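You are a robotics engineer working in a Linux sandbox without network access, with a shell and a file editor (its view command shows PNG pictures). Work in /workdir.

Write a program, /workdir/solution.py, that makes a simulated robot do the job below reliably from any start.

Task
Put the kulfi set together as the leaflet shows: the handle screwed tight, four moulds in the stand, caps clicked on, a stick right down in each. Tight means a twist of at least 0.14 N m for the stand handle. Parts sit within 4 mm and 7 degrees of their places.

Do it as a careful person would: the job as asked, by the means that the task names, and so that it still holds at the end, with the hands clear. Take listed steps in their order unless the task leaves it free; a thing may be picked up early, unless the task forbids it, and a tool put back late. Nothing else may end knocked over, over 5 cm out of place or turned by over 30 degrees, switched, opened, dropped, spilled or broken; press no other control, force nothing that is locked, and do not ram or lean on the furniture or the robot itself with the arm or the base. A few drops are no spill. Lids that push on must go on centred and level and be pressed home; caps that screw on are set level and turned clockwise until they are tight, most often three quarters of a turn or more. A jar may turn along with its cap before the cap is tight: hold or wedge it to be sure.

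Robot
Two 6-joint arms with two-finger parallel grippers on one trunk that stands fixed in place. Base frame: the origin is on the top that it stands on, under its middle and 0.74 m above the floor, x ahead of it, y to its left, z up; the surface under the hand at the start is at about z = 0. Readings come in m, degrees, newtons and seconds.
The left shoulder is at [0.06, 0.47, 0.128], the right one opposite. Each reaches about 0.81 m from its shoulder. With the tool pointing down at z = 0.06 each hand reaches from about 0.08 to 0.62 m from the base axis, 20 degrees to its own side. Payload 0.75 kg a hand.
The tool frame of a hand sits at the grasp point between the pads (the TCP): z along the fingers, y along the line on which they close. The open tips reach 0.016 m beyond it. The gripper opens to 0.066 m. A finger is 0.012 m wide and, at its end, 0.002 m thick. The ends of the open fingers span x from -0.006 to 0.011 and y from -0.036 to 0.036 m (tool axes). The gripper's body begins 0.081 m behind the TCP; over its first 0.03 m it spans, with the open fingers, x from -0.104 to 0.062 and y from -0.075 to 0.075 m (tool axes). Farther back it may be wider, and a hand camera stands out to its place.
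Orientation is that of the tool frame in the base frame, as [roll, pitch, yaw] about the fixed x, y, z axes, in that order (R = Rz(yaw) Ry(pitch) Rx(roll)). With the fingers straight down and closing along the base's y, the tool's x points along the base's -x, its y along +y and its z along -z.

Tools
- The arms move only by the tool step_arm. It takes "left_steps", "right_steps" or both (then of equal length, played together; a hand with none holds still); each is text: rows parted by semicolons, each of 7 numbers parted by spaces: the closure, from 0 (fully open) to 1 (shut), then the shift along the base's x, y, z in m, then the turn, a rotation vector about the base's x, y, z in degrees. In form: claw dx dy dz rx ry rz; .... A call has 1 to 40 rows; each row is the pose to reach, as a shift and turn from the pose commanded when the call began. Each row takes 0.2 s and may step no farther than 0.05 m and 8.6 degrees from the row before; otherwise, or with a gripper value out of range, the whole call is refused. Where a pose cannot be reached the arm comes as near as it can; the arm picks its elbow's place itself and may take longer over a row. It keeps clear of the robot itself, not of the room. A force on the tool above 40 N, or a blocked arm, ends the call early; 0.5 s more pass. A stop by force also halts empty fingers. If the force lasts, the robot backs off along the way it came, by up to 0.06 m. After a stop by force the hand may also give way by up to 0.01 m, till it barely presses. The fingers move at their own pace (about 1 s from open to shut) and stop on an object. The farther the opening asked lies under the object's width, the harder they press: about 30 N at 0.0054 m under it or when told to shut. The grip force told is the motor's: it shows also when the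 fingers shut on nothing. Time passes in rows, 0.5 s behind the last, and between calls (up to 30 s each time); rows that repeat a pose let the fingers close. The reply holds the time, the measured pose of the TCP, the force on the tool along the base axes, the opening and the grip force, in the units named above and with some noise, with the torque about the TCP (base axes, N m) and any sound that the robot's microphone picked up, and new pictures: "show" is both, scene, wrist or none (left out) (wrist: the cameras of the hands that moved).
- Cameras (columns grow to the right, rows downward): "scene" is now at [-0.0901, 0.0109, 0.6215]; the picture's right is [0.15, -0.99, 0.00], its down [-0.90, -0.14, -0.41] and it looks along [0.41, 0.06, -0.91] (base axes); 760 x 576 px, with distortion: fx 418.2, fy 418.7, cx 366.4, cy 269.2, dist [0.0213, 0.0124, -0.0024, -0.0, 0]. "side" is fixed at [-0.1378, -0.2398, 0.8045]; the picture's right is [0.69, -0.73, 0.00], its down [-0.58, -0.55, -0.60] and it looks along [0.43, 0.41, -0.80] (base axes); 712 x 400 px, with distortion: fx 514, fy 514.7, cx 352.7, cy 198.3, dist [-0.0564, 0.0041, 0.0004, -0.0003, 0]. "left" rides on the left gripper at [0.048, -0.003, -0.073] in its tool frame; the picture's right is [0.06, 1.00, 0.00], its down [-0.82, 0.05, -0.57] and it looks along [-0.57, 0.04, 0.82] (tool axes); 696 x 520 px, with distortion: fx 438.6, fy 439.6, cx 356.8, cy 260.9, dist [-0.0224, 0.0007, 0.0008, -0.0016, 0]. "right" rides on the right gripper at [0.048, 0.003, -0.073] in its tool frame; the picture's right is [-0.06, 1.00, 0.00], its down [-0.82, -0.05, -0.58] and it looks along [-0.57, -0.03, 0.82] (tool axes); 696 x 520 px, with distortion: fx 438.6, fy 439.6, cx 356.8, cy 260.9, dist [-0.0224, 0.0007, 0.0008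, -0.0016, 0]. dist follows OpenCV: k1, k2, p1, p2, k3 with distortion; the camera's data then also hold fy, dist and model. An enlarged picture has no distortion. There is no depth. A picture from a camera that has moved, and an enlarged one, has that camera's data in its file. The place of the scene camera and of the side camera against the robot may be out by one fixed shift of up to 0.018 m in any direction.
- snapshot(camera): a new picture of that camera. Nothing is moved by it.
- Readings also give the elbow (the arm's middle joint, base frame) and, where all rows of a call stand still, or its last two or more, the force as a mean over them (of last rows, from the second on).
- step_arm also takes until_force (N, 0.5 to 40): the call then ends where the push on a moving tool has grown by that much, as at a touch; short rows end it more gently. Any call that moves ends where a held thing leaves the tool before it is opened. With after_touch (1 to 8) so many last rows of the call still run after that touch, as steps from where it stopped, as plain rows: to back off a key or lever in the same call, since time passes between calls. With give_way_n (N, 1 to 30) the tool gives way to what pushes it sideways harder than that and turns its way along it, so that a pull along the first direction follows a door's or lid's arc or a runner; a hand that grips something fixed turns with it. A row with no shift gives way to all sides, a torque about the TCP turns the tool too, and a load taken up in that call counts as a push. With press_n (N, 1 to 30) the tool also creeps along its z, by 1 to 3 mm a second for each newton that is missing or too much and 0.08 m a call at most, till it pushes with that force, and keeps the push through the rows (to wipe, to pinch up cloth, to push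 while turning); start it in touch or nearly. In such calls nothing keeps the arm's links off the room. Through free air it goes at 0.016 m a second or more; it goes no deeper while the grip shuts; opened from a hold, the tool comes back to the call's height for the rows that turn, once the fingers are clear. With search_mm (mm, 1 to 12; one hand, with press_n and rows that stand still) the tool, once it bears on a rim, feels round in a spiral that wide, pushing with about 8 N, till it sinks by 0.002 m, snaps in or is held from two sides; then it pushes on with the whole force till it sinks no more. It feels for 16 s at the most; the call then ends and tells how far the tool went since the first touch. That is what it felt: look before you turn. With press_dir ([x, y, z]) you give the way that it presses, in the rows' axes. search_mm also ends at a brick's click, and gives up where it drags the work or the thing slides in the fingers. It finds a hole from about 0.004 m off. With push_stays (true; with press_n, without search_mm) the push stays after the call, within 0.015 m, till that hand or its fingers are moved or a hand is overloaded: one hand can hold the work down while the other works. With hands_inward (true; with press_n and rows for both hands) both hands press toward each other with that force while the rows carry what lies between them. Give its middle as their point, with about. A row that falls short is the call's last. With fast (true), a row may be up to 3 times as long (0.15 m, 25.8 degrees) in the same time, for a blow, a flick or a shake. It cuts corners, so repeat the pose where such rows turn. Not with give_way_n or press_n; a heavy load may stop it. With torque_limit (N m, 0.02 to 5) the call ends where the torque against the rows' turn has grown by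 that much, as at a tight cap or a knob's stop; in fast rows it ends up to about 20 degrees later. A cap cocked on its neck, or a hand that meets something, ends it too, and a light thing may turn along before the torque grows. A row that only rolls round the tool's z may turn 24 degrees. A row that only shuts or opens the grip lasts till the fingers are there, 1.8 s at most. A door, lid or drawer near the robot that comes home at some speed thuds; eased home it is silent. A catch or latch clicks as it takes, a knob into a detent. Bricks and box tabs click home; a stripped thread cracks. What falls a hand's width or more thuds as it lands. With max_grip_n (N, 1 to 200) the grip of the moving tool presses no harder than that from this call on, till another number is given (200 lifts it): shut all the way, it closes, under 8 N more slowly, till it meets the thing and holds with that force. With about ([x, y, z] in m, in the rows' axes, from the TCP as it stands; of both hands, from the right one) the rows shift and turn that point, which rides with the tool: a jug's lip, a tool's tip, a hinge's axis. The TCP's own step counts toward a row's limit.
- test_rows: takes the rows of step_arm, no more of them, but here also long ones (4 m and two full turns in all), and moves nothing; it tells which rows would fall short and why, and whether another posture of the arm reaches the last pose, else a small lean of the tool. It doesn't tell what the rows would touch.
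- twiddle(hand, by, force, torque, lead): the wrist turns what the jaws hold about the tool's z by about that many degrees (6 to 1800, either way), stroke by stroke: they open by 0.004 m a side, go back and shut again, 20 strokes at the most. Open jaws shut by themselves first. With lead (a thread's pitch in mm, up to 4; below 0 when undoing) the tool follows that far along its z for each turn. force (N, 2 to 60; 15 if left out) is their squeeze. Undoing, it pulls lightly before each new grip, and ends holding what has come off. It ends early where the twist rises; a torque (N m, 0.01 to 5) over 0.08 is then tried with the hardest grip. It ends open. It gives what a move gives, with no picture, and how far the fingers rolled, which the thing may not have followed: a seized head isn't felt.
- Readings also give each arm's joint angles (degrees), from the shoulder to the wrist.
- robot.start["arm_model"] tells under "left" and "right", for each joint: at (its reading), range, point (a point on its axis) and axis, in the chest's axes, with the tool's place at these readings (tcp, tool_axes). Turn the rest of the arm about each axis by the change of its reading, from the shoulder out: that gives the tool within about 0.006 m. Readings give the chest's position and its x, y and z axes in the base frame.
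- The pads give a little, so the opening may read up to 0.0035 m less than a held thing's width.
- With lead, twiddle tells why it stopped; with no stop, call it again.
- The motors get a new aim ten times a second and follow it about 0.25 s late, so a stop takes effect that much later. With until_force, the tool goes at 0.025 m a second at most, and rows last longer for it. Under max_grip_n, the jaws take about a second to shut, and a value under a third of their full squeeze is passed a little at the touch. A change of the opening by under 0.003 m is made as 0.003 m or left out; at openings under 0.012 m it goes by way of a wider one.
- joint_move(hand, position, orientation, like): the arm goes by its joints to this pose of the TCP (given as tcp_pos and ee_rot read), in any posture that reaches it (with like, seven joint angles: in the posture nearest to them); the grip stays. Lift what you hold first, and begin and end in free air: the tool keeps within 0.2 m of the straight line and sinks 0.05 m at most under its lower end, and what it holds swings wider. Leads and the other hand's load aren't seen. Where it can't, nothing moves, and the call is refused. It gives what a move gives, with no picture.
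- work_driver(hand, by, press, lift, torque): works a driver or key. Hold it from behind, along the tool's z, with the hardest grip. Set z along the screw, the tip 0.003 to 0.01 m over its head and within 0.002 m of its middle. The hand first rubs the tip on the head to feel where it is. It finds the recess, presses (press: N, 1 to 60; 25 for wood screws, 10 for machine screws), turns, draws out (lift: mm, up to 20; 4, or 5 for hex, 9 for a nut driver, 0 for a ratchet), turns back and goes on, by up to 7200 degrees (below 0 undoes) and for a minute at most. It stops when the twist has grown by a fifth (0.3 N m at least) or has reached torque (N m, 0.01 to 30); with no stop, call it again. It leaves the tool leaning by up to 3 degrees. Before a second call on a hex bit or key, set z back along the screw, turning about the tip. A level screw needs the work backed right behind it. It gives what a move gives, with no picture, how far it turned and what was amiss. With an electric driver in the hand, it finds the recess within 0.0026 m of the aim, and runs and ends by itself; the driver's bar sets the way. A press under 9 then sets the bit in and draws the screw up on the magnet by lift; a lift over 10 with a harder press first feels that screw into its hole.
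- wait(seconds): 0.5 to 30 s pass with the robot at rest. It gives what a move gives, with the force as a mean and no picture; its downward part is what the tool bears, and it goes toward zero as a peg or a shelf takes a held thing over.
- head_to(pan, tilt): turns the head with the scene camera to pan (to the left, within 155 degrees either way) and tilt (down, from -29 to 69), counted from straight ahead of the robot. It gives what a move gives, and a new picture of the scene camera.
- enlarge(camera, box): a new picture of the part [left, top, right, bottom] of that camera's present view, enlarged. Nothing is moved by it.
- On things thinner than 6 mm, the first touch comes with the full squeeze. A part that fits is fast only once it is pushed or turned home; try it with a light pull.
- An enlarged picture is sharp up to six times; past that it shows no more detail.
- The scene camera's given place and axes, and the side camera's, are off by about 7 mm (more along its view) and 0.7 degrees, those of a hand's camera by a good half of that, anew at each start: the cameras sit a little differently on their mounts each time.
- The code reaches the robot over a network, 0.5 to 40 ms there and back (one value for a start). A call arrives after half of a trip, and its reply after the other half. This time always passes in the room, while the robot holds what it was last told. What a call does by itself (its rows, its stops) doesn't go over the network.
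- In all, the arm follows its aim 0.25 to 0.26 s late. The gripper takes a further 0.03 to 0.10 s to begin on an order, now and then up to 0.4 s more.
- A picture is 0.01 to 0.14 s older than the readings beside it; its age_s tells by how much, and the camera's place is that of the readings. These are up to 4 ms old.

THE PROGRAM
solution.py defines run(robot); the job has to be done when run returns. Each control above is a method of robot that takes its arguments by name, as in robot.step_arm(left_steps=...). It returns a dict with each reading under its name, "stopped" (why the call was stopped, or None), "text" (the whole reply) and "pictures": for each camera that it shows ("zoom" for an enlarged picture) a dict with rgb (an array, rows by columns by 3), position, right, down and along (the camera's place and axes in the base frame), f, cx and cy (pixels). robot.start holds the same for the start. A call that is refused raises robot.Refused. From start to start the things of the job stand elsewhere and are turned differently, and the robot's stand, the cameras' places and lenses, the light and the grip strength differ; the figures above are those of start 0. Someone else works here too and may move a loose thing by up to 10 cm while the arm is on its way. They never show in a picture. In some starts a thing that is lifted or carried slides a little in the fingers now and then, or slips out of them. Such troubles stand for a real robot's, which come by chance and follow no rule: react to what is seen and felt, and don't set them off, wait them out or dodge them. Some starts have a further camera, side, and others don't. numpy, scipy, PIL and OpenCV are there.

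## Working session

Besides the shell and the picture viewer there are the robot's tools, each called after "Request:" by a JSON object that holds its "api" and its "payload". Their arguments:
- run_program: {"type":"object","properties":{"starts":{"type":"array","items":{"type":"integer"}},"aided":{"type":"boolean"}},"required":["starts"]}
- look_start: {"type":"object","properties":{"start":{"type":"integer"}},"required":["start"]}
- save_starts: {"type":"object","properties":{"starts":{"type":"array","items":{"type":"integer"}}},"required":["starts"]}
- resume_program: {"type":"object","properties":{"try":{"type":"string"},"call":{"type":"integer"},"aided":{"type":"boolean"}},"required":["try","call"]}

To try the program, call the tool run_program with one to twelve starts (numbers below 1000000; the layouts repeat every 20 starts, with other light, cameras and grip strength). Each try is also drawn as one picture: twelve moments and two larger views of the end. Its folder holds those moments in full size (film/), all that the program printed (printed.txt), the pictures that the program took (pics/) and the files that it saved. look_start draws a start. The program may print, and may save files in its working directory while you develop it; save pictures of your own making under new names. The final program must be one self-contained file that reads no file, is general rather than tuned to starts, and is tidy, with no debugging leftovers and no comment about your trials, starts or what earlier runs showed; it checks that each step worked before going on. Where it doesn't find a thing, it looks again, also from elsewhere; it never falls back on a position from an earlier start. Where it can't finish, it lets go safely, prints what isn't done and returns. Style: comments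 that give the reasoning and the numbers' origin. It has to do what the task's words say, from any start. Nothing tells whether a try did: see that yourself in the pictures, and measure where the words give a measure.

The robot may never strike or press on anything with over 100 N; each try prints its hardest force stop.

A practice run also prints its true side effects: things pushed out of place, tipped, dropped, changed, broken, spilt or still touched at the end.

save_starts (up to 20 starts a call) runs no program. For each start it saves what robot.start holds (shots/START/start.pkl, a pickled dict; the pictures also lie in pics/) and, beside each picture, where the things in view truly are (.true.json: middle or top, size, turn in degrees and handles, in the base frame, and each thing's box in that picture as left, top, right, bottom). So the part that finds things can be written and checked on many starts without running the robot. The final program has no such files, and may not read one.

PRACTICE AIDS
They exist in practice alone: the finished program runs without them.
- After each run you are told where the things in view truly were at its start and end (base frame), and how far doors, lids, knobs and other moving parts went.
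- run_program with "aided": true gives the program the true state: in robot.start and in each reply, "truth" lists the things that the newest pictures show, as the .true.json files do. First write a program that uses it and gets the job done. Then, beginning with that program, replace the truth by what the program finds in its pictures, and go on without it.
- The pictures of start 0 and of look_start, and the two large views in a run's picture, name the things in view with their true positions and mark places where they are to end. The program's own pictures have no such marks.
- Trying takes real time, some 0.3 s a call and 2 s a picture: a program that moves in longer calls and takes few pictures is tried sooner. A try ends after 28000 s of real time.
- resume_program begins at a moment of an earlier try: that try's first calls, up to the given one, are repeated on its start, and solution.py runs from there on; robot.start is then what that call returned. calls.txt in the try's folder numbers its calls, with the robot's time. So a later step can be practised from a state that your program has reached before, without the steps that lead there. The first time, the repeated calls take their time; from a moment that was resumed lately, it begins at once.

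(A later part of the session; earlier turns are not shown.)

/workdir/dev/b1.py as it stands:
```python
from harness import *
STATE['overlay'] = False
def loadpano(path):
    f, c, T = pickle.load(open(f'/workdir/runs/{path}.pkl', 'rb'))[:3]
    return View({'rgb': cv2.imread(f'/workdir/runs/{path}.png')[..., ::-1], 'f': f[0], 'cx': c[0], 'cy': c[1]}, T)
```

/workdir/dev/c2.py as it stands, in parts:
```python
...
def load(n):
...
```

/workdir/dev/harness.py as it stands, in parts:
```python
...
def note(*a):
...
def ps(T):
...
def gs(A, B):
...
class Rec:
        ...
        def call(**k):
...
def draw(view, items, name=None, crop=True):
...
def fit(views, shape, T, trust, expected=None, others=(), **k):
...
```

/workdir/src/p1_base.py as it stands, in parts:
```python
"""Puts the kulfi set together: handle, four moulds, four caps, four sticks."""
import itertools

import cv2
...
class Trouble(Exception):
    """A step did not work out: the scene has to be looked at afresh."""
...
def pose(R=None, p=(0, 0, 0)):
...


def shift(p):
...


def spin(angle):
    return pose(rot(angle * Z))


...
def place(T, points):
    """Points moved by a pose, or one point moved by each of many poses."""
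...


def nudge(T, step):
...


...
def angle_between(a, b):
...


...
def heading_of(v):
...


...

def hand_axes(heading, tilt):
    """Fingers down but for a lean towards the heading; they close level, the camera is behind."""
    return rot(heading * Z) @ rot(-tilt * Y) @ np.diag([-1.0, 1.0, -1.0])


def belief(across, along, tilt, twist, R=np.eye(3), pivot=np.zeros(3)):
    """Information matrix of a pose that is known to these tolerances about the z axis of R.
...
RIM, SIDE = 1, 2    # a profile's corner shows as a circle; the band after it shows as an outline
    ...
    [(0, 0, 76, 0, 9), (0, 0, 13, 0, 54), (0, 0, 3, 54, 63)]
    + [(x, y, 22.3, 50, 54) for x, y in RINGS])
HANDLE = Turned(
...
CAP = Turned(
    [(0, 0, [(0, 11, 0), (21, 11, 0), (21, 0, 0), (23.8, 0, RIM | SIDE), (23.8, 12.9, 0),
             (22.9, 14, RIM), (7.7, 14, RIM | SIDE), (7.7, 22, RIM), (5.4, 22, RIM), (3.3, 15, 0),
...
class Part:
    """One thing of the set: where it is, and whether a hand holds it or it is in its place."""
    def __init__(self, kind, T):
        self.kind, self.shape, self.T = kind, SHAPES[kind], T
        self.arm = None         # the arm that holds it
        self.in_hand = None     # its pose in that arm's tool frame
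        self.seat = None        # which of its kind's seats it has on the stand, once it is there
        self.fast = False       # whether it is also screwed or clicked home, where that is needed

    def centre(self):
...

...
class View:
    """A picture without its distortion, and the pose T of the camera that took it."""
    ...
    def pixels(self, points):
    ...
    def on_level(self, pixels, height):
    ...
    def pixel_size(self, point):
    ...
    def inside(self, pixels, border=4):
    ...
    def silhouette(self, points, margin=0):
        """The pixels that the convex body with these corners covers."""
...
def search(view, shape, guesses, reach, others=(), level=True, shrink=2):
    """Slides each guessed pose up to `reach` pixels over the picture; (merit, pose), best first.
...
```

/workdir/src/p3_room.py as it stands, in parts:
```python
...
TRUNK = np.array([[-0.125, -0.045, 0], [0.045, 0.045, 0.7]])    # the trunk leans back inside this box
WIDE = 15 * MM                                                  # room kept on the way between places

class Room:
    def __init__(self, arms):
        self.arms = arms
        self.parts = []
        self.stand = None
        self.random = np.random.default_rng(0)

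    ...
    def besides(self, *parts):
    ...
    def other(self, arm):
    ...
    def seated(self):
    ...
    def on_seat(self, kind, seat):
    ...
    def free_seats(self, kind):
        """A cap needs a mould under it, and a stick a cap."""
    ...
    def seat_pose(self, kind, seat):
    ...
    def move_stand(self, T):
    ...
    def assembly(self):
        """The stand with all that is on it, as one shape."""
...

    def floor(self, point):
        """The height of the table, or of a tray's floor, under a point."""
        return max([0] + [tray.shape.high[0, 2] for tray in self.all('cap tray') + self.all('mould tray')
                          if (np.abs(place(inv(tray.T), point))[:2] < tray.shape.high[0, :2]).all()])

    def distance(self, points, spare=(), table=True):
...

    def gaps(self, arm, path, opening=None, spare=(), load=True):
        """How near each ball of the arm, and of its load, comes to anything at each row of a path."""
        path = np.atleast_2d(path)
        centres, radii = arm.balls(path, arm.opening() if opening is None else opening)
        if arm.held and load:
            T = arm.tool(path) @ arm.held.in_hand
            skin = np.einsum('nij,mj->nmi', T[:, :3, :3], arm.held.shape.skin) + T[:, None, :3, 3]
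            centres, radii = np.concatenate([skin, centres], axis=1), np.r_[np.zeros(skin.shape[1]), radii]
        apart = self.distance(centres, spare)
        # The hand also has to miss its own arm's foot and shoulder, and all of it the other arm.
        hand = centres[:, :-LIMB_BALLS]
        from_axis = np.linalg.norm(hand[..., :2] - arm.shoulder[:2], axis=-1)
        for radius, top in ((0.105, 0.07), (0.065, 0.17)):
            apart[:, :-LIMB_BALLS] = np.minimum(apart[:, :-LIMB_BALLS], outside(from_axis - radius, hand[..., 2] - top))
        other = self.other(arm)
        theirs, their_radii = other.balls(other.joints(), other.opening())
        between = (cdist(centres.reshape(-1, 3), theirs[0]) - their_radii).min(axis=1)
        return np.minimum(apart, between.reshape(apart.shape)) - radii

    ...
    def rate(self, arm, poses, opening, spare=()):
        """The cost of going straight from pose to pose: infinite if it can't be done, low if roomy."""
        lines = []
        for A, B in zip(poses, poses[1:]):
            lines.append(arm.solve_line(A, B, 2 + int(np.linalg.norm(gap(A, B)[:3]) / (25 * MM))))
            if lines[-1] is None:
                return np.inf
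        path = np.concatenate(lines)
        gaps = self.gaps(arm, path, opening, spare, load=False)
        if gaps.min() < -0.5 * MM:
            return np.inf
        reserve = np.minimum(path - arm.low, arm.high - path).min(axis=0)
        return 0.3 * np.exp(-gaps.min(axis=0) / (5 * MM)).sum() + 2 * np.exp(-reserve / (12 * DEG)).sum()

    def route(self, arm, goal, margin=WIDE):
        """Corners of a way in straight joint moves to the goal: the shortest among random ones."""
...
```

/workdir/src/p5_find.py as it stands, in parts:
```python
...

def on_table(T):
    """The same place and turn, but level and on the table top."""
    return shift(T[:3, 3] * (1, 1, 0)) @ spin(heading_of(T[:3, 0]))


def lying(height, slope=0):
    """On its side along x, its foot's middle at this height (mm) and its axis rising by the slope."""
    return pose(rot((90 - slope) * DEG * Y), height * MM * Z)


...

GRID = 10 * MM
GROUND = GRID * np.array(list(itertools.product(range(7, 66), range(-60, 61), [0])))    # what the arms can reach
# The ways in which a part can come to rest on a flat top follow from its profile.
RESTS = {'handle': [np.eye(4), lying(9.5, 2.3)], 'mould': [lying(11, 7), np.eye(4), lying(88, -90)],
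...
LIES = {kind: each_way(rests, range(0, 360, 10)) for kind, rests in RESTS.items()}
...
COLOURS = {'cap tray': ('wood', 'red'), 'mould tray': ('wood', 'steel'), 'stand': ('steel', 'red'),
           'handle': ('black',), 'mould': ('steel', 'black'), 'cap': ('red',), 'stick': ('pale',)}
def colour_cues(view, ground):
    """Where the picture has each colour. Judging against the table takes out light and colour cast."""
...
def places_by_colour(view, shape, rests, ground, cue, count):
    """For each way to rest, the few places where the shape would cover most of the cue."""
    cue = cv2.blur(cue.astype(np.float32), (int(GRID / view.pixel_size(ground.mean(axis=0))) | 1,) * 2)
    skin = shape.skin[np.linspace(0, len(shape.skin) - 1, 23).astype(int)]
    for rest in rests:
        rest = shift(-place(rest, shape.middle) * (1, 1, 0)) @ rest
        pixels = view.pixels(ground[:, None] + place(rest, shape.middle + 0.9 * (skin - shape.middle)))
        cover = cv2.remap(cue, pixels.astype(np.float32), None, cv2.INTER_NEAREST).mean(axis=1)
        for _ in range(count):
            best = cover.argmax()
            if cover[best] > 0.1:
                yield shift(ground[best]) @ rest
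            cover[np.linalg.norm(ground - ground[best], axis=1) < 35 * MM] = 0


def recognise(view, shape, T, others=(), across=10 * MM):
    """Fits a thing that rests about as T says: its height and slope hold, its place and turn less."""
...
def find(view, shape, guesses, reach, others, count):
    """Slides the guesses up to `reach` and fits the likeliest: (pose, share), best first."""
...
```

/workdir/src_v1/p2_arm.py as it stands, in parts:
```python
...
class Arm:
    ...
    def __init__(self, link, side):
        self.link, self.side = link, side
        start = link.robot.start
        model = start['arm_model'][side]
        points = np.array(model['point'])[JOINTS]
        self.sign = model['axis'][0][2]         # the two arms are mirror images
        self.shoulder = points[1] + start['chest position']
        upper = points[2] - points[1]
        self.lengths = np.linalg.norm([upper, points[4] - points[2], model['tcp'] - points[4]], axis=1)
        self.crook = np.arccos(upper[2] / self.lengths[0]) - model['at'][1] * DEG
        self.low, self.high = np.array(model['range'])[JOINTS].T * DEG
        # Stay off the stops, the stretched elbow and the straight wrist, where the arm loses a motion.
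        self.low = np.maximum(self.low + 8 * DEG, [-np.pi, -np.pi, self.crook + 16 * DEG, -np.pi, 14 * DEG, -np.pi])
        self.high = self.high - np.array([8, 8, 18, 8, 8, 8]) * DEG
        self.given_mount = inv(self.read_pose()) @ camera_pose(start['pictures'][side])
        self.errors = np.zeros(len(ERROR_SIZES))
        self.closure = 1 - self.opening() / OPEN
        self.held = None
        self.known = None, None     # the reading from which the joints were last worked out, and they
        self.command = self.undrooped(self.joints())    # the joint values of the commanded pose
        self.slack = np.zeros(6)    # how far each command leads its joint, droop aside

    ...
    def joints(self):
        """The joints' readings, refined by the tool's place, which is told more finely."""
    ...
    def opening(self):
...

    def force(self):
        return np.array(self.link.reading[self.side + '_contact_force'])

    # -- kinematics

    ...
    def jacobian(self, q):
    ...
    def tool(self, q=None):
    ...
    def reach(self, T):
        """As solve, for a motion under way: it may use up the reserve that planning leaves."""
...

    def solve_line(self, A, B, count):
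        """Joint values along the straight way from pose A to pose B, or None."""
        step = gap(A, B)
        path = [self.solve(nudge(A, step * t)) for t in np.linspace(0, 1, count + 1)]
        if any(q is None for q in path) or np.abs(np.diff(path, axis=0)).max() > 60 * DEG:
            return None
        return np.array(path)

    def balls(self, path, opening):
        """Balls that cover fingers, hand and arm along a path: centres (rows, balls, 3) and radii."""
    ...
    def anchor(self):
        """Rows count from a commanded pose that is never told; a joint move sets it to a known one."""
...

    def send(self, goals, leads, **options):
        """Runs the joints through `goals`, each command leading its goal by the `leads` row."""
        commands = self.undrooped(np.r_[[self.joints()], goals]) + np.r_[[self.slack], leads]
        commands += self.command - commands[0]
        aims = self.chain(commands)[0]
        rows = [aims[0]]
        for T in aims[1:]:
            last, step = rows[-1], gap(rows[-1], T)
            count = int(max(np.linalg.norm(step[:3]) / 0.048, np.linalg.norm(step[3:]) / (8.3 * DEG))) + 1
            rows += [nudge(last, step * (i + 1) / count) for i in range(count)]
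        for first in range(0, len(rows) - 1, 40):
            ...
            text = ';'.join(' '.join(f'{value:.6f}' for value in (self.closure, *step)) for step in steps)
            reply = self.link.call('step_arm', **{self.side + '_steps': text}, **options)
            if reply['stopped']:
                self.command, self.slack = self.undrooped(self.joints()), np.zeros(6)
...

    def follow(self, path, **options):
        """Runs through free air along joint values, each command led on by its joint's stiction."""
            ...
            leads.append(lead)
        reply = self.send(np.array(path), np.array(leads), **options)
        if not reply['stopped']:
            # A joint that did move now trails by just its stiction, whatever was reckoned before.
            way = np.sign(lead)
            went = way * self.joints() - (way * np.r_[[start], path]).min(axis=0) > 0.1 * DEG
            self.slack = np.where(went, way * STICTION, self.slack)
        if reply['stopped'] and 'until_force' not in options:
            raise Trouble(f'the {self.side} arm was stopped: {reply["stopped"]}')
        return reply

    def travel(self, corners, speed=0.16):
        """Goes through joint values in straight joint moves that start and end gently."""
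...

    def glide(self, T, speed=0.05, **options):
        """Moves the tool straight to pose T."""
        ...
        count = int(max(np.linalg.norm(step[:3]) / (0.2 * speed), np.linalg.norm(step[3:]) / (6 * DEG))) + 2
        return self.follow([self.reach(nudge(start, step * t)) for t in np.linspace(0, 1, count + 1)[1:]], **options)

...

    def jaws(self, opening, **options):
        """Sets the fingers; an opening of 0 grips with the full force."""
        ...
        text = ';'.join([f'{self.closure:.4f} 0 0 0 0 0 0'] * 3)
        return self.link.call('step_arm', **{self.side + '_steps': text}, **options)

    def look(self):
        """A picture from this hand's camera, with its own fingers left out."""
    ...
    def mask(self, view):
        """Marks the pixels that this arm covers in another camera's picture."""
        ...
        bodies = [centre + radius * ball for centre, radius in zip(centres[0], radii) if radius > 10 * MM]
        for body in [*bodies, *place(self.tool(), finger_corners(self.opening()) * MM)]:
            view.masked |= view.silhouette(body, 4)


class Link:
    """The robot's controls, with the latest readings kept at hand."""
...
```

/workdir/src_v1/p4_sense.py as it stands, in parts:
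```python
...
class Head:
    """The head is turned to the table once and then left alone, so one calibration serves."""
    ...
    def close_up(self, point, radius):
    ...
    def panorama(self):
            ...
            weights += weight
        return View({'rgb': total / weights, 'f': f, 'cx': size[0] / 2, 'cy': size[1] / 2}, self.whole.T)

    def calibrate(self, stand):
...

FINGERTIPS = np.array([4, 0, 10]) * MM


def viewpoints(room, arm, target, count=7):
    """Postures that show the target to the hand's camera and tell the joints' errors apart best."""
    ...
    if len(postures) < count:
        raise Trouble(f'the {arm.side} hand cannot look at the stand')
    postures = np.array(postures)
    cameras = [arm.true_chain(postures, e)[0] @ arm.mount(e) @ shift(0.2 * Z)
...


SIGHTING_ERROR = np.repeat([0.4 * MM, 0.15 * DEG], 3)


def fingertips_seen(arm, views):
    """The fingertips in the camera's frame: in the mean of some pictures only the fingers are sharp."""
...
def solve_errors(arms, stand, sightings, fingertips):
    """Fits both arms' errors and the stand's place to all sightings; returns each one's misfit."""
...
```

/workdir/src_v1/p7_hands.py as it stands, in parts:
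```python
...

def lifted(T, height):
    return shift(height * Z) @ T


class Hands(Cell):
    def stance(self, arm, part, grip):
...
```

```bash
cd /workdir && python3 - <<'EOF'
import re
def sub(f, a, b, n=1):
    s = open(f).read(); assert s.count(a) >= 1, (f, a); open(f, 'w').write(s.replace(a, b) if n == 0 else s.replace(a, b, n))
p1, p2, p3, p4 = (f'src/{n}.py' for n in ('p1_base', 'p2_arm', 'p3_room', 'p4_sense'))
sub(p1, '"""Puts the kulfi set together: handle, four moulds, four caps, four sticks."""\nimport itertools', '"""Puts the kulfi set together: handle, four moulds, four caps, four sticks."""\nimport copy\nimport itertools')
sub(p1, '''def spin(angle):''', '''def lifted(T, height):
    return shift(height * Z) @ T


def spin(angle):''')
sub(p1, '''    + [(x, y, 22.3, 50, 54) for x, y in RINGS])''', '''    + [(x * share, y * share, radius, 50, 54) for x, y in RINGS for share, radius in ((1, 22.3), (0.4, 6))])''')
sub(p1, '''        self.arm = None         # the arm that holds it
        self.in_hand = None     # its pose in that arm's tool frame
''', '''        self.arm = self.grip = None     # the arm that holds it, and how
''')
sub(p2, '''        self.closure = 1 - self.opening() / OPEN
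        self.held = None
''', '''        self.closure = 0.0
        self.held = None
        self.way_out = None         # while the hand is in among things: the pose to withdraw to
''')
sub(p2, '''    def solve_line(''', '''    def rest_posture(self, heading=None):
        """Drawn in, high, and turned outwards: out of the head's view and of the other arm's way."""
        heading = np.sign(self.shoulder[1]) * 15 * DEG if heading is None else heading
        out = np.array([np.cos(heading), np.sin(heading), 0])
        return self.reach(pose(hand_axes(heading, 0), self.shoulder * (1, 1, 0) + 0.24 * out + 0.28 * Z))

    def solve_line(''')
sub(p2, '''    def jaws(self, opening, **options):''', '''    def leaning(self, force):
        """The leads that make the tool bear down with this force; stiction eats up to 5 N of it."""
        return -force * self.jacobian(self.joints())[2] / STIFFNESS

    def press(self, force, T):
        return self.send([self.reach(T)] * 3, [self.leaning(force)] * 3)

    def relax(self):
        self.send([self.joints()] * 2, [np.zeros(6)] * 2)

    def roll(self, to, force=0):
        """Rolls the hand clockwise, seen from the wrist, to this angle; returns the twist it then feels."""
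        q = self.joints()
        goals = np.linspace(q, np.r_[q[:5], self.sign * to], int(abs(to - self.sign * q[5]) / (8 * DEG)) + 2)[1:]
        reply = self.send(goals, [self.leaning(force)] * len(goals))
        if reply['stopped']:
            raise Trouble(f'the {self.side} hand was stopped in a roll: {reply["stopped"]}')
        return abs(reply[self.side + '_ft_torque'][2])

    def jaws(self, opening):''')
sub(p2, '''        return self.link.call('step_arm', **{self.side + '_steps': text}, **options)

    def look''', '''        self.link.call('step_arm', **{self.side + '_steps': text})

    def look''')
sub(p2, '''        for body in [*bodies, *place''', '''        bodies += [self.shoulder * (1, 1, 0) + 0.12 * ball, self.shoulder + 0.07 * ball]
        for body in [*bodies, *place''')
sub(p2, '''    def force(self):
        return np.array(self.link.reading[self.side + '_contact_force'])

''', '')
sub(p2, 'def send(self, goals, leads, **options):', 'def send(self, goals, leads):')
sub(p2, "reply = self.link.call('step_arm', **{self.side + '_steps': text}, **options)", "reply = self.link.call('step_arm', **{self.side + '_steps': text})")
sub(p2, 'def follow(self, path, **options):', 'def follow(self, path):')
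sub(p2, '''        reply = self.send(np.array(path), np.array(leads), **options)
        if not reply['stopped']:
            # A joint that did move now trails by just its stiction, whatever was reckoned before.
            way = np.sign(lead)
            went = way * self.joints() - (way * np.r_[[start], path]).min(axis=0) > 0.1 * DEG
            self.slack = np.where(went, way * STICTION, self.slack)
        if reply['stopped'] and 'until_force' not in options:
            raise Trouble(f'the {self.side} arm was stopped: {reply["stopped"]}')
        return reply
''', '''        reply = self.send(np.array(path), np.array(leads))
        if reply['stopped']:
            raise Trouble(f'the {self.side} arm was stopped: {reply["stopped"]}')
        # A joint that did move now trails by just its stiction, whatever was reckoned before.
        way = np.sign(lead)
        went = way * self.joints() - (way * np.r_[[start], path]).min(axis=0) > 0.1 * DEG
        self.slack = np.where(went, way * STICTION, self.slack)
''')
sub(p2, 'def glide(self, T, speed=0.05, **options):', 'def glide(self, T, speed=0.05):')
sub(p2, 'return self.follow([self.reach(nudge(start, step * t)) for t in np.linspace(0, 1, count + 1)[1:]], **options)', 'self.follow([self.reach(nudge(start, step * t)) for t in np.linspace(0, 1, count + 1)[1:]])')
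sub(p3, '''    def floor(self, point):
        """The height of the table, or of a tray's floor, under a point."""
        return max([0] + [tray.shape.high[0, 2] for tray in self.all('cap tray') + self.all('mould tray')
                          if (np.abs(place(inv(tray.T), point))[:2] < tray.shape.high[0, :2]).all()])
''', '''    def ground(self):
        """A grid of the spots within reach where a thing could lie: on the table or on a tray's floor."""
        spots = GRID * np.array(list(itertools.product(range(7, 66), range(-60, 61), [0])))
        for tray in self.all('cap tray') + self.all('mould tray'):
            floor = tray.shape.high[0]
            spots[(np.abs(place(inv(tray.T), spots)) < floor).all(axis=1), 2] = floor[2]
        for leaflet in self.all('leaflet'):
            behind, aside, _ = place(inv(on_table(leaflet.T)), spots).T
            spots = spots[(behind < 0) | (np.abs(aside) > LEAFLET.high[0, 1])]
        return spots
''')
sub(p3, '''WIDE = 15 * MM ''', '''GRID = 10 * MM
WIDE = 15 * MM ''')
sub(p3, '''    def gaps(self, arm, path, opening=None, spare=(), load=True):
        """How near each ball of the arm, and of its load, comes to anything at each row of a path."""''', '''    def gaps(self, arm, path, opening=None, spare=(), now=True):
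        """How near each ball of the arm comes to anything at each row of a path.

        For a move that is made `now`, the load counts too, and the other arm isn't taken to be at rest.
        """''')
sub(p3, '''        if arm.held and load:
            T = arm.tool(path) @ arm.held.in_hand''', '''        if arm.held and now:
            T = arm.tool(path) @ arm.held.grip.in_hand''')
sub(p3, '''        other = self.other(arm)
        theirs, their_radii = other.balls(other.joints(), other.opening())
        between = (cdist(centres.reshape(-1, 3), theirs[0]) - their_radii).min(axis=1)
        return np.minimum(apart, between.reshape(apart.shape)) - radii''', '''        other = self.other(arm)
        theirs, their_radii = other.balls(other.joints(), other.opening()) if now else self.at_rest[other]
        between = (cdist(centres.reshape(-1, 3), theirs[0]) - their_radii).min(axis=1)
        return np.minimum(apart, between.reshape(apart.shape)) - radii''')
sub(p3, '''        self.arms = arms
''', '''        self.arms = arms
        self.at_rest = {arm: arm.balls(arm.rest_posture(), OPEN) for arm in arms}
''')
sub(p3, 'spare, load=False)', 'spare, now=False)')
s = open('src/p5_find.py').read()
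a = s.index('def on_table'); b = s.index('def lying')
sub(p1, '''def hand_axes(''', s[a:b] + 'def hand_axes(')
s = s[:a] + s[b:]
s = s.replace('''GRID = 10 * MM
GROUND = GRID * np.array(list(itertools.product(range(7, 66), range(-60, 61), [0])))    # what the arms can reach
''', '')
open('src/p5_find.py', 'w').write(s)
EOF
cat > src/p6_cell.py <<'EOF'


# ---------------------------------------------------------------------------------------------
# The work cell: getting about, and knowing what is where
# ---------------------------------------------------------------------------------------------

COUNTS = {'leaflet': 1, 'cap tray': 1, 'mould tray': 1, 'stand': 1, 'handle': 1, 'mould': 4, 'cap': 4, 'stick': 4}
# The share of a thing's edges that a picture has to show: midway between true and chance fits.
SURE = {'leaflet': 0.5, 'cap tray': 0.5, 'mould tray': 0.5, 'stand': 0.58, 'handle': 0.6, 'mould': 0.62,
        'cap': 0.58, 'stick': 0.55}


def levelled(view, shape, T, others=()):
    """The pose of a thing that stands flat on the table, from a looser fit."""
    middle = place(T, shape.middle)
    T = on_table(shift(view.on_level(view.pixels(middle), shape.middle[2]) - middle) @ T)
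    return fit([view], shape, T, belief(10 * MM, 0.01 * MM, 0.01 * DEG, 5 * DEG), others=others, blurs=(3, 2, 1.5))[0]


def sits_on(T, seat, shape):
    """Whether a part is in its seat. Until they are driven home, caps and handle rest 3 to 5 mm high."""
    off = place(T, shape.middle) - place(seat, shape.middle)
    return np.hypot(*off[:2]) < 6 * MM and abs(off[2]) < 7 * MM and angle_between(T[:3, 2], Z) < 7 * DEG


class Cell:
    def __init__(self, robot):
        self.link = Link(robot)
        self.arms = Arm(self.link, 'left'), Arm(self.link, 'right')
        self.room = Room(self.arms)
        self.head = None
        self.calibrated = False

    def go(self, arm, q, margin=WIDE):
        """Only one arm is out at a time."""
        self.park(self.room.other(arm))
        arm.travel(self.room.route(arm, q, margin))

    def park(self, arm):
        if np.abs(arm.rest_posture() - arm.joints()).max() > 8 * DEG:
            arm.travel(self.room.route(arm, arm.rest_posture(), 2 * WIDE))
            arm.anchor()

    def begin(self):
        """Nothing has been seen yet, so each arm draws in and up before it swings aside."""
        for arm in self.arms:
            arm.travel([arm.rest_posture(heading_of(arm.tool()[:3, 3] - arm.shoulder)), arm.rest_posture()])
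            arm.anchor()
        self.head = Head(self.link)

    def head_view(self, point=None, radius=None):
        view = self.head.panorama() if point is None else self.head.close_up(point, radius)
        for arm in self.arms:
            arm.mask(view)
        return view

    # -- finding things

    def survey(self):
        """Looks over the table afresh: first where things were or belong, then everywhere."""
        room, view = self.room, self.head_view()
        before, room.parts = room.parts, [part for part in room.parts if part.arm or part.seat is not None]
        for kind in COUNTS:
            if kind == 'stand':
                self.find_stand(view)
                continue
            self.seek(view, kind, [part.T for part in before if part.kind == kind and part not in room.parts])
            if kind not in SEATS and not room.all(kind):
                raise Trouble(f'the {kind} is not to be seen')

    def candidates(self, view, kind, shape, hints):
        """Poses at which the picture shows this kind of thing; `hints` are lists of guesses."""
        room = self.room
        others = [] if kind == 'stand' else room.parts
        for guesses in hints:
            yield from find(view, shape, guesses, 3 * MM if kind == 'stick' else 15 * MM, others, 1)[:1]
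        ground = room.ground()
        if kind not in COLOURS:
            coarse = ground[(np.round(ground[:, :2] / GRID) % 6 == 0).all(axis=1)]
            yield from find(view, shape, [shift(spot) @ T for spot in coarse for T in LIES[kind]], 4 * GRID, others, 1)
            return
        cues = colour_cues(view, ground)
        cue = np.any([cues[colour] for colour in COLOURS[kind]], axis=0)
        for part in others:
            if part.kind in COLOURS and COLOURS[part.kind][0] in COLOURS[kind]:
                cue &= ~view.silhouette(place(part.T, part.shape.skin), 4)
        missing = COUNTS[kind] - len(room.all(kind))
        guesses = list(places_by_colour(view, shape, LIES[kind], ground, cue, missing + 2))
        yield from find(view, shape, guesses, 2 * GRID, others, missing)

    def find_stand(self, view):
        room, shape = self.room, self.room.assembly()
        hints = [[room.stand.T @ T for T in LIES['stand']]] if room.stand else []
        T = next((T for T, share in self.candidates(view, 'stand', shape, hints) if note('stand', round(share, 2), ps(T)) or share > SURE['stand']), None)
        if T is None:
            room.parts += [room.stand] if room.stand else []
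            raise Trouble('the stand is not to be seen')
        room.stand = room.stand or Part('stand', T)
        room.move_stand(levelled(view, shape, T))
        room.parts.append(room.stand)
        # What is loose on the stand and in plain view has to be there still.
        for part in room.seated():
            if not part.fast and not (part.kind == 'mould' and room.on_seat('cap', part.seat)):
                T, share = recognise(view, part.shape, part.T, room.besides(part), 2 * MM)
                note('seated', part.kind, part.seat, round(share, 2), gs(part.T, T))
                if 0 < share < SURE[part.kind] - 0.15:
                    room.parts.remove(part)

    def seek(self, view, kind, last_seen=()):
        """Adds the things of this kind that the picture shows, until none is missing."""
        room, shape = self.room, SHAPES[kind]
        seats = {seat: room.seat_pose(kind, seat) for seat in room.free_seats(kind)} if kind in SEATS else {}
        holders = {'stick': [tray.T @ shift([x * MM, y * MM, 4 * MM]) for tray in room.all('cap tray') for x, y in HOLES],
                   'mould': [tray.T @ shift([x * MM, y * MM, 0]) @ lying(30) @ shift(-MOULD.middle)
                             for tray in room.all('mould tray') for x, y in CRADLES]}
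        hints = [[T] for T in (*holders.get(kind, ()), *last_seen, *seats.values())]
        candidates = self.candidates(view, kind, shape, hints)
        while len(room.all(kind)) < COUNTS[kind]:
            T, share = next(candidates, (None, None))
            if T is None:
                return
            part = Part(kind, levelled(view, shape, T) if 'tray' in kind else T)
            note('seek', kind, round(share, 2), ps(T))
            if share > SURE[kind] and all(np.linalg.norm(part.centre() - other.centre()) > 25 * MM for other in room.all(kind)):
                part.seat = next((seat for seat in seats if sits_on(T, seats[seat], shape)), None)
                room.parts.append(part)

    def look_around(self, kind):
        """Searches the table with the hands' cameras, first round the stand, which hides the most."""
        room = self.room
        spots = np.array(list(itertools.product((0.14, 0.31, 0.48), (-0.4, -0.2, 0, 0.2, 0.4), [0])))
        for spot in sorted(spots, key=lambda spot: np.linalg.norm(spot - room.stand.centre() - 0.06 * X)):
            arm = min(self.arms, key=lambda arm: np.linalg.norm(spot - arm.shoulder))
            for q in viewpoints(room, arm, spot, 1):
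                self.go(arm, q)
                self.seek(arm.look(), kind)
            if len(room.all(kind)) == COUNTS[kind]:
                return
        raise Trouble(f'a {kind} is nowhere to be seen')

    def watch_stand(self):
        """Follows small shifts of the stand with the head."""
        room, shape = self.room, self.room.assembly()
        view = self.head_view(place(room.stand.T, shape.middle), 0.11)
        held = [part for part in room.parts if part.arm]
        T, share = recognise(view, shape, room.stand.T, held)
        T = levelled(view, shape, T, held)
        moved = np.linalg.norm(gap(room.stand.T, T)[:3])
        note('watch stand', round(share, 2), gs(room.stand.T, T))
        if share < SURE['stand'] or moved > 8 * MM:
            raise Trouble('the stand is not where it was')
        room.move_stand(T)
        return moved

    # -- calibration

    def calibrate(self):
        room, stand = self.room, self.room.stand
        self.watch_stand()
        as_seen = stand.T
        sightings, fingertips = {arm: [] for arm in self.arms}, {}
        try:
            for arm in self.arms:
                views = []
                for q in viewpoints(room, arm, stand.centre(), 7):
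                    self.go(arm, q, 2.5 * WIDE)
                    self.link.call('wait', seconds=0.5)
                    views.append(arm.look())
                    T = stand_seen(views[-1], stand.T)
                    if T is not None:
                        sightings[arm].append((arm.joints(), inv(views[-1].T) @ T))
                        solve_errors(self.arms, stand, sightings, fingertips)
                if len(sightings[arm]) < 5:
                    raise Trouble(f'the {arm.side} hand does not see the stand')
                fingertips[arm] = fingertips_seen(arm, views)
            self.park(arm)
            misfits = solve_errors(self.arms, stand, sightings, fingertips)
            note('calibration', misfits.round(1), fingertips.values(), stand.T[:3, 3], [(arm.errors / ERROR_SIZES).round(1) for arm in self.arms])
            found, stand.T = stand.T, as_seen
            if self.watch_stand() > 1.5 * MM or np.median(misfits) > 4:
                raise Trouble('the stand has moved while the arms were being calibrated on it')
            stand.T = found
            self.head.calibrate(stand)
        except Trouble:
            for arm in self.arms:
                arm.errors = np.zeros(len(ERROR_SIZES))
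            raise
        self.calibrated = True
EOF
python3 - <<'EOF'
def sub(f, a, b, n=1):
    s = open(f).read(); assert s.count(a) >= 1, (f, a); open(f, 'w').write(s.replace(a, b) if n == 0 else s.replace(a, b, n))
p4 = '/workdir/src/p4_sense.py'
sub(p4, 'def viewpoints(room, arm, target, count=7):', 'def viewpoints(room, arm, target, count):')
sub(p4, '''        raise Trouble(f'the {arm.side} hand cannot look at the stand')
''', '''        return postures
''')
sub(p4, '''SIGHTING_ERROR = np.repeat([0.4 * MM, 0.15 * DEG], 3)


''', '''def stand_seen(view, T):
    """The stand's pose in a picture from a camera that may be some degrees out; None if it isn't there."""
    guesses = [shift(depth * view.T[:3, 2]) @ T @ spin(turn * DEG)
               for turn in (-8, -4, 0, 4, 8) for depth in (-0.015, 0, 0.015)]
    trust = belief(30 * MM, 30 * MM, 8 * DEG, 8 * DEG)
    fits = [fit([view], STAND, guess, trust, blurs=(8, 6, 4, 3, 2, 1.5, 1, 1))
            for _, guess in search(view, STAND, guesses, 160, level=False)[:2]]
    return max((result for result in fits if result[1] > 0.6), key=lambda result: result[1], default=[None])[0]


''')
sub(p4, '''FINGERTIPS = np.array([4, 0, 10]) * MM
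''', '''FINGERTIPS = np.array([4, 0, 10]) * MM
SIGHTING_ERROR = np.repeat([0.4 * MM, 0.15 * DEG], 3)
''')
EOF
cat > dev/t1.py <<'EOF'
from b1 import *
import harness
def cell(run, n):
    class R: start = pickle.load(open(f'/workdir/shots/{n % 20}/start.pkl', 'rb'))
    c = Cell(R())
    if os.path.exists(f'/workdir/runs/{run}/parked.pkl'): c.link.reading = pickle.load(open(f'/workdir/runs/{run}/parked.pkl', 'rb'))
    else: c.link.reading = pickle.load(open(f'/workdir/runs/018_start1/parked.pkl', 'rb'))
    return c
if __name__ == '__main__':
    if len(sys.argv) == 2: harness.LOG = sys.stdout
    for path in sys.argv[1:]:
        run = path.split('/')[0]; n = int(run.split('start')[1]); c = cell(run, n); v = loadpano(path)
        class Hd:
            def panorama(s): return v
        c.head = Hd(); t = time.time()
        try: c.survey()
        except Trouble as e: print(e)
        print(path, round(time.time() - t, 1), {k: len(c.room.all(k)) for k in COUNTS}, [(p.kind, p.seat) for p in c.room.seated()])
        cv2.imwrite('/workdir/m.png', draw(v, [(p.shape, p.T, (0, 255, 0)) for p in c.room.parts]))
EOF
sed -i 's/^class Hands(Cell):/class Hands(Cell):/' src/p7_hands.py; ls runs/018_start1; cd dev && python3 t1.py 018_start1/pano9
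```

```text
all.pkl
calls.txt
detail.txt
film
film.png
log.txt
pano9.pkl
pano9.png
parked.pkl
pics
printed.txt
solution.py
truth.pkl
[0 0s] seek leaflet 0.8 (477.9,64.7,8.7) z(28.8,-1.3,0.86)
[0 0s] seek cap tray 0.74 (312.5,-84.2,1.6) z(0.7,-0.2,1.00)
[0 0s] seek mould tray 0.76 (322.4,367.7,-0.9) z(0.4,0.6,1.00)
[0 0s] stand 0.79 (322.7,169.1,1.9) z(0.3,0.3,1.00)
[0 0s] seek handle 0.29 (338.4,178.8,53.9) z(-1.0,0.1,1.00)
[0 0s] seek handle 0.51 (405.8,-146.5,10.7) z(54.7,-17.1,0.02)
[0 0s] seek handle 0.45 (524.2,-174.6,9.2) z(-54.0,19.1,0.04)
[0 0s] seek handle 0.44 (521.9,-173.4,10.1) z(-56.6,8.7,0.03)
[0 0s] seek handle 0.42 (432.6,-144.6,8.3) z(56.5,-8.8,0.07)
[0 0s] seek handle 0.38 (404.1,-199.7,8.7) z(56.4,9.5,0.05)
[0 0s] seek handle 0.36 (628.9,-167.9,9.3) z(-56.5,9.0,0.04)
[0 0s] seek handle 0.29 (566.2,-211.6,9.3) z(-53.5,20.2,0.05)
[0 0s] seek handle 0.24 (226.1,607.5,9.4) z(-49.4,-29.0,0.04)
[0 0s] seek handle 0.24 (136.5,545.1,9.4) z(51.0,26.0,0.04)
[0 0s] seek handle 0.22 (283.0,638.1,9.2) z(-49.5,-28.7,0.04)
[0 0s] seek handle 0.2 (479.3,-149.2,9.7) z(0.1,-57.3,0.03)
[0 0s] seek handle 0.17 (111.2,543.8,9.6) z(50.7,26.5,0.04)
[0 0s] seek mould 0.78 (212.8,327.9,29.5) z(57.3,-0.6,0.00)
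[0 0s] seek mould 0.76 (213.1,407.9,29.8) z(57.3,-0.6,0.00)
[0 0s] seek mould 0.77 (341.0,326.8,29.3) z(57.3,-0.7,0.00)
[0 0s] seek mould 0.77 (341.2,406.4,30.1) z(57.3,-0.4,-0.00)
[0 0s] seek cap 0.81 (278.8,-68.3,24.0) z(-1.3,-0.2,-1.00)
[0 0s] seek cap 0.81 (339.6,-13.3,24.3) z(-1.1,-0.2,-1.00)
[0 0s] seek cap 0.81 (219.3,-14.2,5.5) z(-0.5,0.3,1.00)
[0 0s] seek cap 0.81 (281.9,-69.0,5.7) z(-1.0,0.4,1.00)
[0 0s] seek cap 0.8 (401.2,-67.6,24.5) z(-0.9,-0.2,-1.00)
[0 0s] seek stick 0.76 (219.3,-150.3,4.1) z(0.2,0.2,1.00)
[0 0s] seek stick 0.76 (265.1,-150.2,4.1) z(-0.5,-1.2,1.00)
[0 0s] seek stick 0.69 (306.5,-148.3,4.1) z(-0.1,-0.4,1.00)
[0 0s] seek stick 0.73 (355.1,-149.5,4.1) z(0.1,0.2,1.00)
018_start1/pano9 8.1 {'leaflet': 1, 'cap tray': 1, 'mould tray': 1, 'stand': 1, 'handle': 0, 'mould': 4, 'cap': 4, 'stick': 4} []
```

```bash
cd /workdir/dev && cat > t2.py <<'EOF'
from t1 import *
ims = []
for path in sys.argv[1:]:
    run = path.split('/')[0]; n = int(run.split('start')[1]); c = cell(run, n); v = loadpano(path)
    for a in c.arms: a.mask(v)
    cues = colour_cues(v, c.room.ground()); im = (v.rgb[..., ::-1] * .35).astype(np.uint8)
    for k, col in (('wood', (0, 90, 160)), ('steel', (200, 120, 0)), ('red', (0, 0, 255)), ('black', (255, 0, 255)), ('pale', (0, 255, 255))): im[cues[k]] = col
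    im[v.masked] = (0, 70, 0); ims.append(cv2.resize(im, (1000, 490), interpolation=cv2.INTER_AREA))
cv2.imwrite('/workdir/m.png', np.vstack([np.hstack(ims[i:i + 2]) for i in range(0, len(ims), 2)]))
EOF
python3 t2.py 018_start{1,2,13,16,17,18}/pano9
```

```text
(no output)
```

View /workdir/m.png

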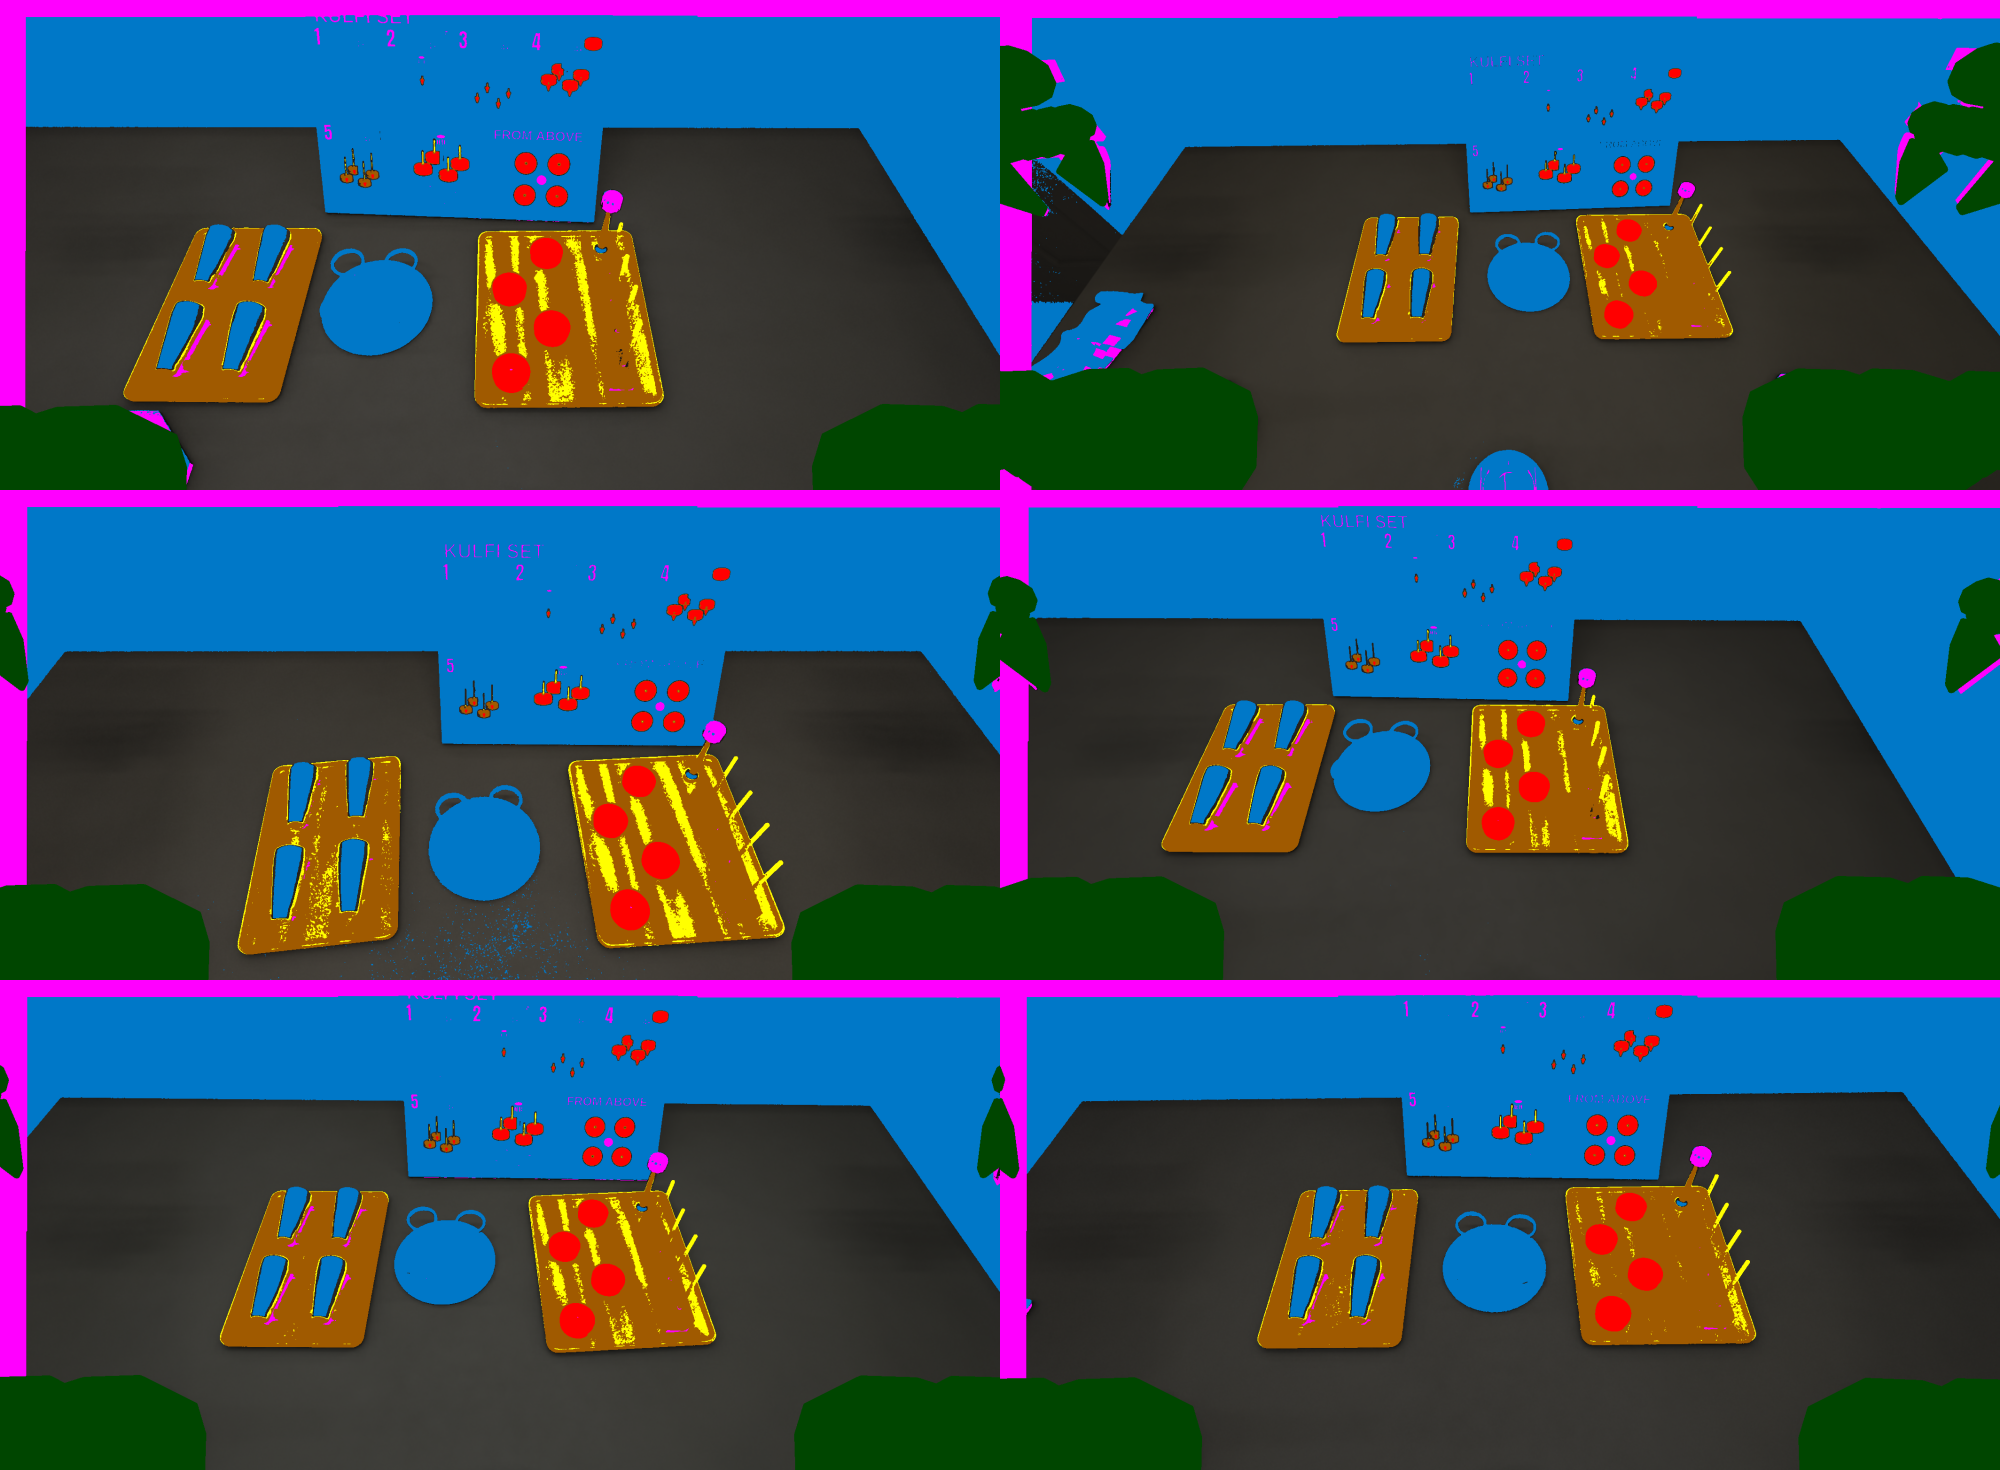

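```bash
cd /workdir && python3 - <<'EOF'
def sub(f, a, b, n=1):
    s = open(f).read(); assert s.count(a) >= 1, (f, a); open(f, 'w').write(s.replace(a, b) if n == 0 else s.replace(a, b, n))
sub('src/p1_base.py', "[(0, 0, [(0, 11, 0), (21, 11, 0), (21, 0, 0), (23.8, 0, RIM | SIDE)", "[(0, 0, [(3.3, 11, RIM), (21, 11, 0), (21, 0, RIM), (23.8, 0, RIM | SIDE)")
sub('src/p4_sense.py', """        return View({'rgb': total / weights, 'f': f, 'cx': size[0] / 2, 'cy': size[1] / 2}, self.whole.T)
""", """        view = View({'rgb': total / weights, 'f': f, 'cx': size[0] / 2, 'cy': size[1] / 2}, self.whole.T)
        view.masked = weights[..., 0] < 200     # the blank margin and the tiles' outermost pixels
        return view
""")
sub('src/p5_find.py', """    cue = cv2.blur(cue.astype(np.float32), (int(GRID / view.pixel_size(ground.mean(axis=0))) | 1,) * 2)
""", """    # Only a patch of about the shape's size counts, not a whole wall of that colour.
    near, wide = (cv2.blur(cue.astype(np.float32), (int(size / view.pixel_size(ground.mean(axis=0))) | 1,) * 2)
                  for size in (GRID, 3 * shape.size))
    cue = near - wide
""")
sub('dev/b1.py', "    return View({'rgb': cv2.imread(f'/workdir/runs/{path}.png')[..., ::-1], 'f': f[0], 'cx': c[0], 'cy': c[1]}, T)", "    v = View({'rgb': cv2.imread(f'/workdir/runs/{path}.png')[..., ::-1], 'f': f[0], 'cx': c[0], 'cy': c[1]}, T)\n    v.masked = cv2.dilate((v.rgb.max(axis=2) < 2).astype(np.uint8), np.ones((7, 7))) > 0; return v")
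EOF
cd dev && cat > t3.py <<'EOF'
from t1 import *
for path in sys.argv[1:]:
    run = path.split('/')[0]; n = int(run.split('start')[1]); c = cell(run, n); v = loadpano(path)
    class Hd:
        def panorama(s): return v
    c.head = Hd(); c.survey()
    g = c.room.ground(); t = v.pixels(g[g[:, 2] == 0]); t = t[v.inside(t)].astype(int); rel = (v.rgb + 1) / np.median(v.rgb[t[:, 1], t[:, 0]], axis=0)
    px = np.concatenate([v.pixels(place(s.T, np.outer(np.linspace(.06, .13, 30), Z))) for s in c.room.all('stick')]).round().astype(int)
    S = rel[px[:, 1], px[:, 0]]
    tray = c.room.all('cap tray')[0]; px = v.pixels(place(tray.T, np.random.uniform([-.13, -.04, .004], [.13, .11, .004], (4000, 3)))).round().astype(int)
    W = rel[px[:, 1], px[:, 0]]; W = W[W[:, 0] < 1.6 * W[:, 1]]
    f = lambda A, q: [np.percentile(x, q).round(2) for x in (A[:, 1], A[:, 0] / A[:, 1], A[:, 0] / A[:, 2])]
    print(path, {k: len(c.room.all(k)) for k in ('handle', 'mould', 'cap', 'stick')}, [round(p.T[2, 2]) for p in c.room.all('cap')], 'stick', *f(S, [10, 50, 90]), 'tray', *f(W, [1, 10, 50]))
EOF
python3 t3.py 018_start{1,2,13,16,17,18}/pano9
```

```text
018_start1/pano9 {'handle': 1, 'mould': 4, 'cap': 4, 'stick': 4} [1, 1, 1, 1] stick [0.65 0.74 0.84] [1.15 1.19 1.23] [1.59 1.74 1.82] tray [0.56 0.73 0.88] [1.17 1.18 1.22] [1.47 1.52 1.58]
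018_start2/pano9 {'handle': 1, 'mould': 4, 'cap': 4, 'stick': 4} [1, 1, 1, 1] stick [0.66 0.76 0.85] [1.16 1.2  1.24] [1.59 1.72 1.84] tray [0.48 0.67 0.81] [1.18 1.2  1.24] [1.55 1.59 1.67]
018_start13/pano9 {'handle': 1, 'mould': 4, 'cap': 4, 'stick': 4} [1, 1, 1, 1] stick [0.72 0.84 0.93] [1.15 1.18 1.22] [1.58 1.7  1.8 ] tray [0.61 0.73 0.88] [1.17 1.19 1.23] [1.51 1.55 1.62]
018_start16/pano9 {'handle': 1, 'mould': 4, 'cap': 4, 'stick': 4} [1, 1, 1, 1] stick [0.61 0.71 0.8 ] [1.15 1.18 1.23] [1.58 1.72 1.83] tray [0.56 0.71 0.86] [1.17 1.19 1.23] [1.5  1.54 1.59]
018_start17/pano9 {'handle': 1, 'mould': 4, 'cap': 4, 'stick': 4} [1, 1, 1, 1] stick [0.64 0.73 0.83] [1.15 1.19 1.23] [1.6  1.73 1.84] tray [0.57 0.7  0.85] [1.18 1.18 1.22] [1.52 1.56 1.62]
018_start18/pano9 {'handle': 1, 'mould': 4, 'cap': 4, 'stick': 4} [1, 1, 1, 1] stick [0.66 0.76 0.86] [1.15 1.19 1.22] [1.59 1.7  1.79] tray [0.55 0.68 0.82] [1.19 1.2  1.24] [1.54 1.58 1.65]
```

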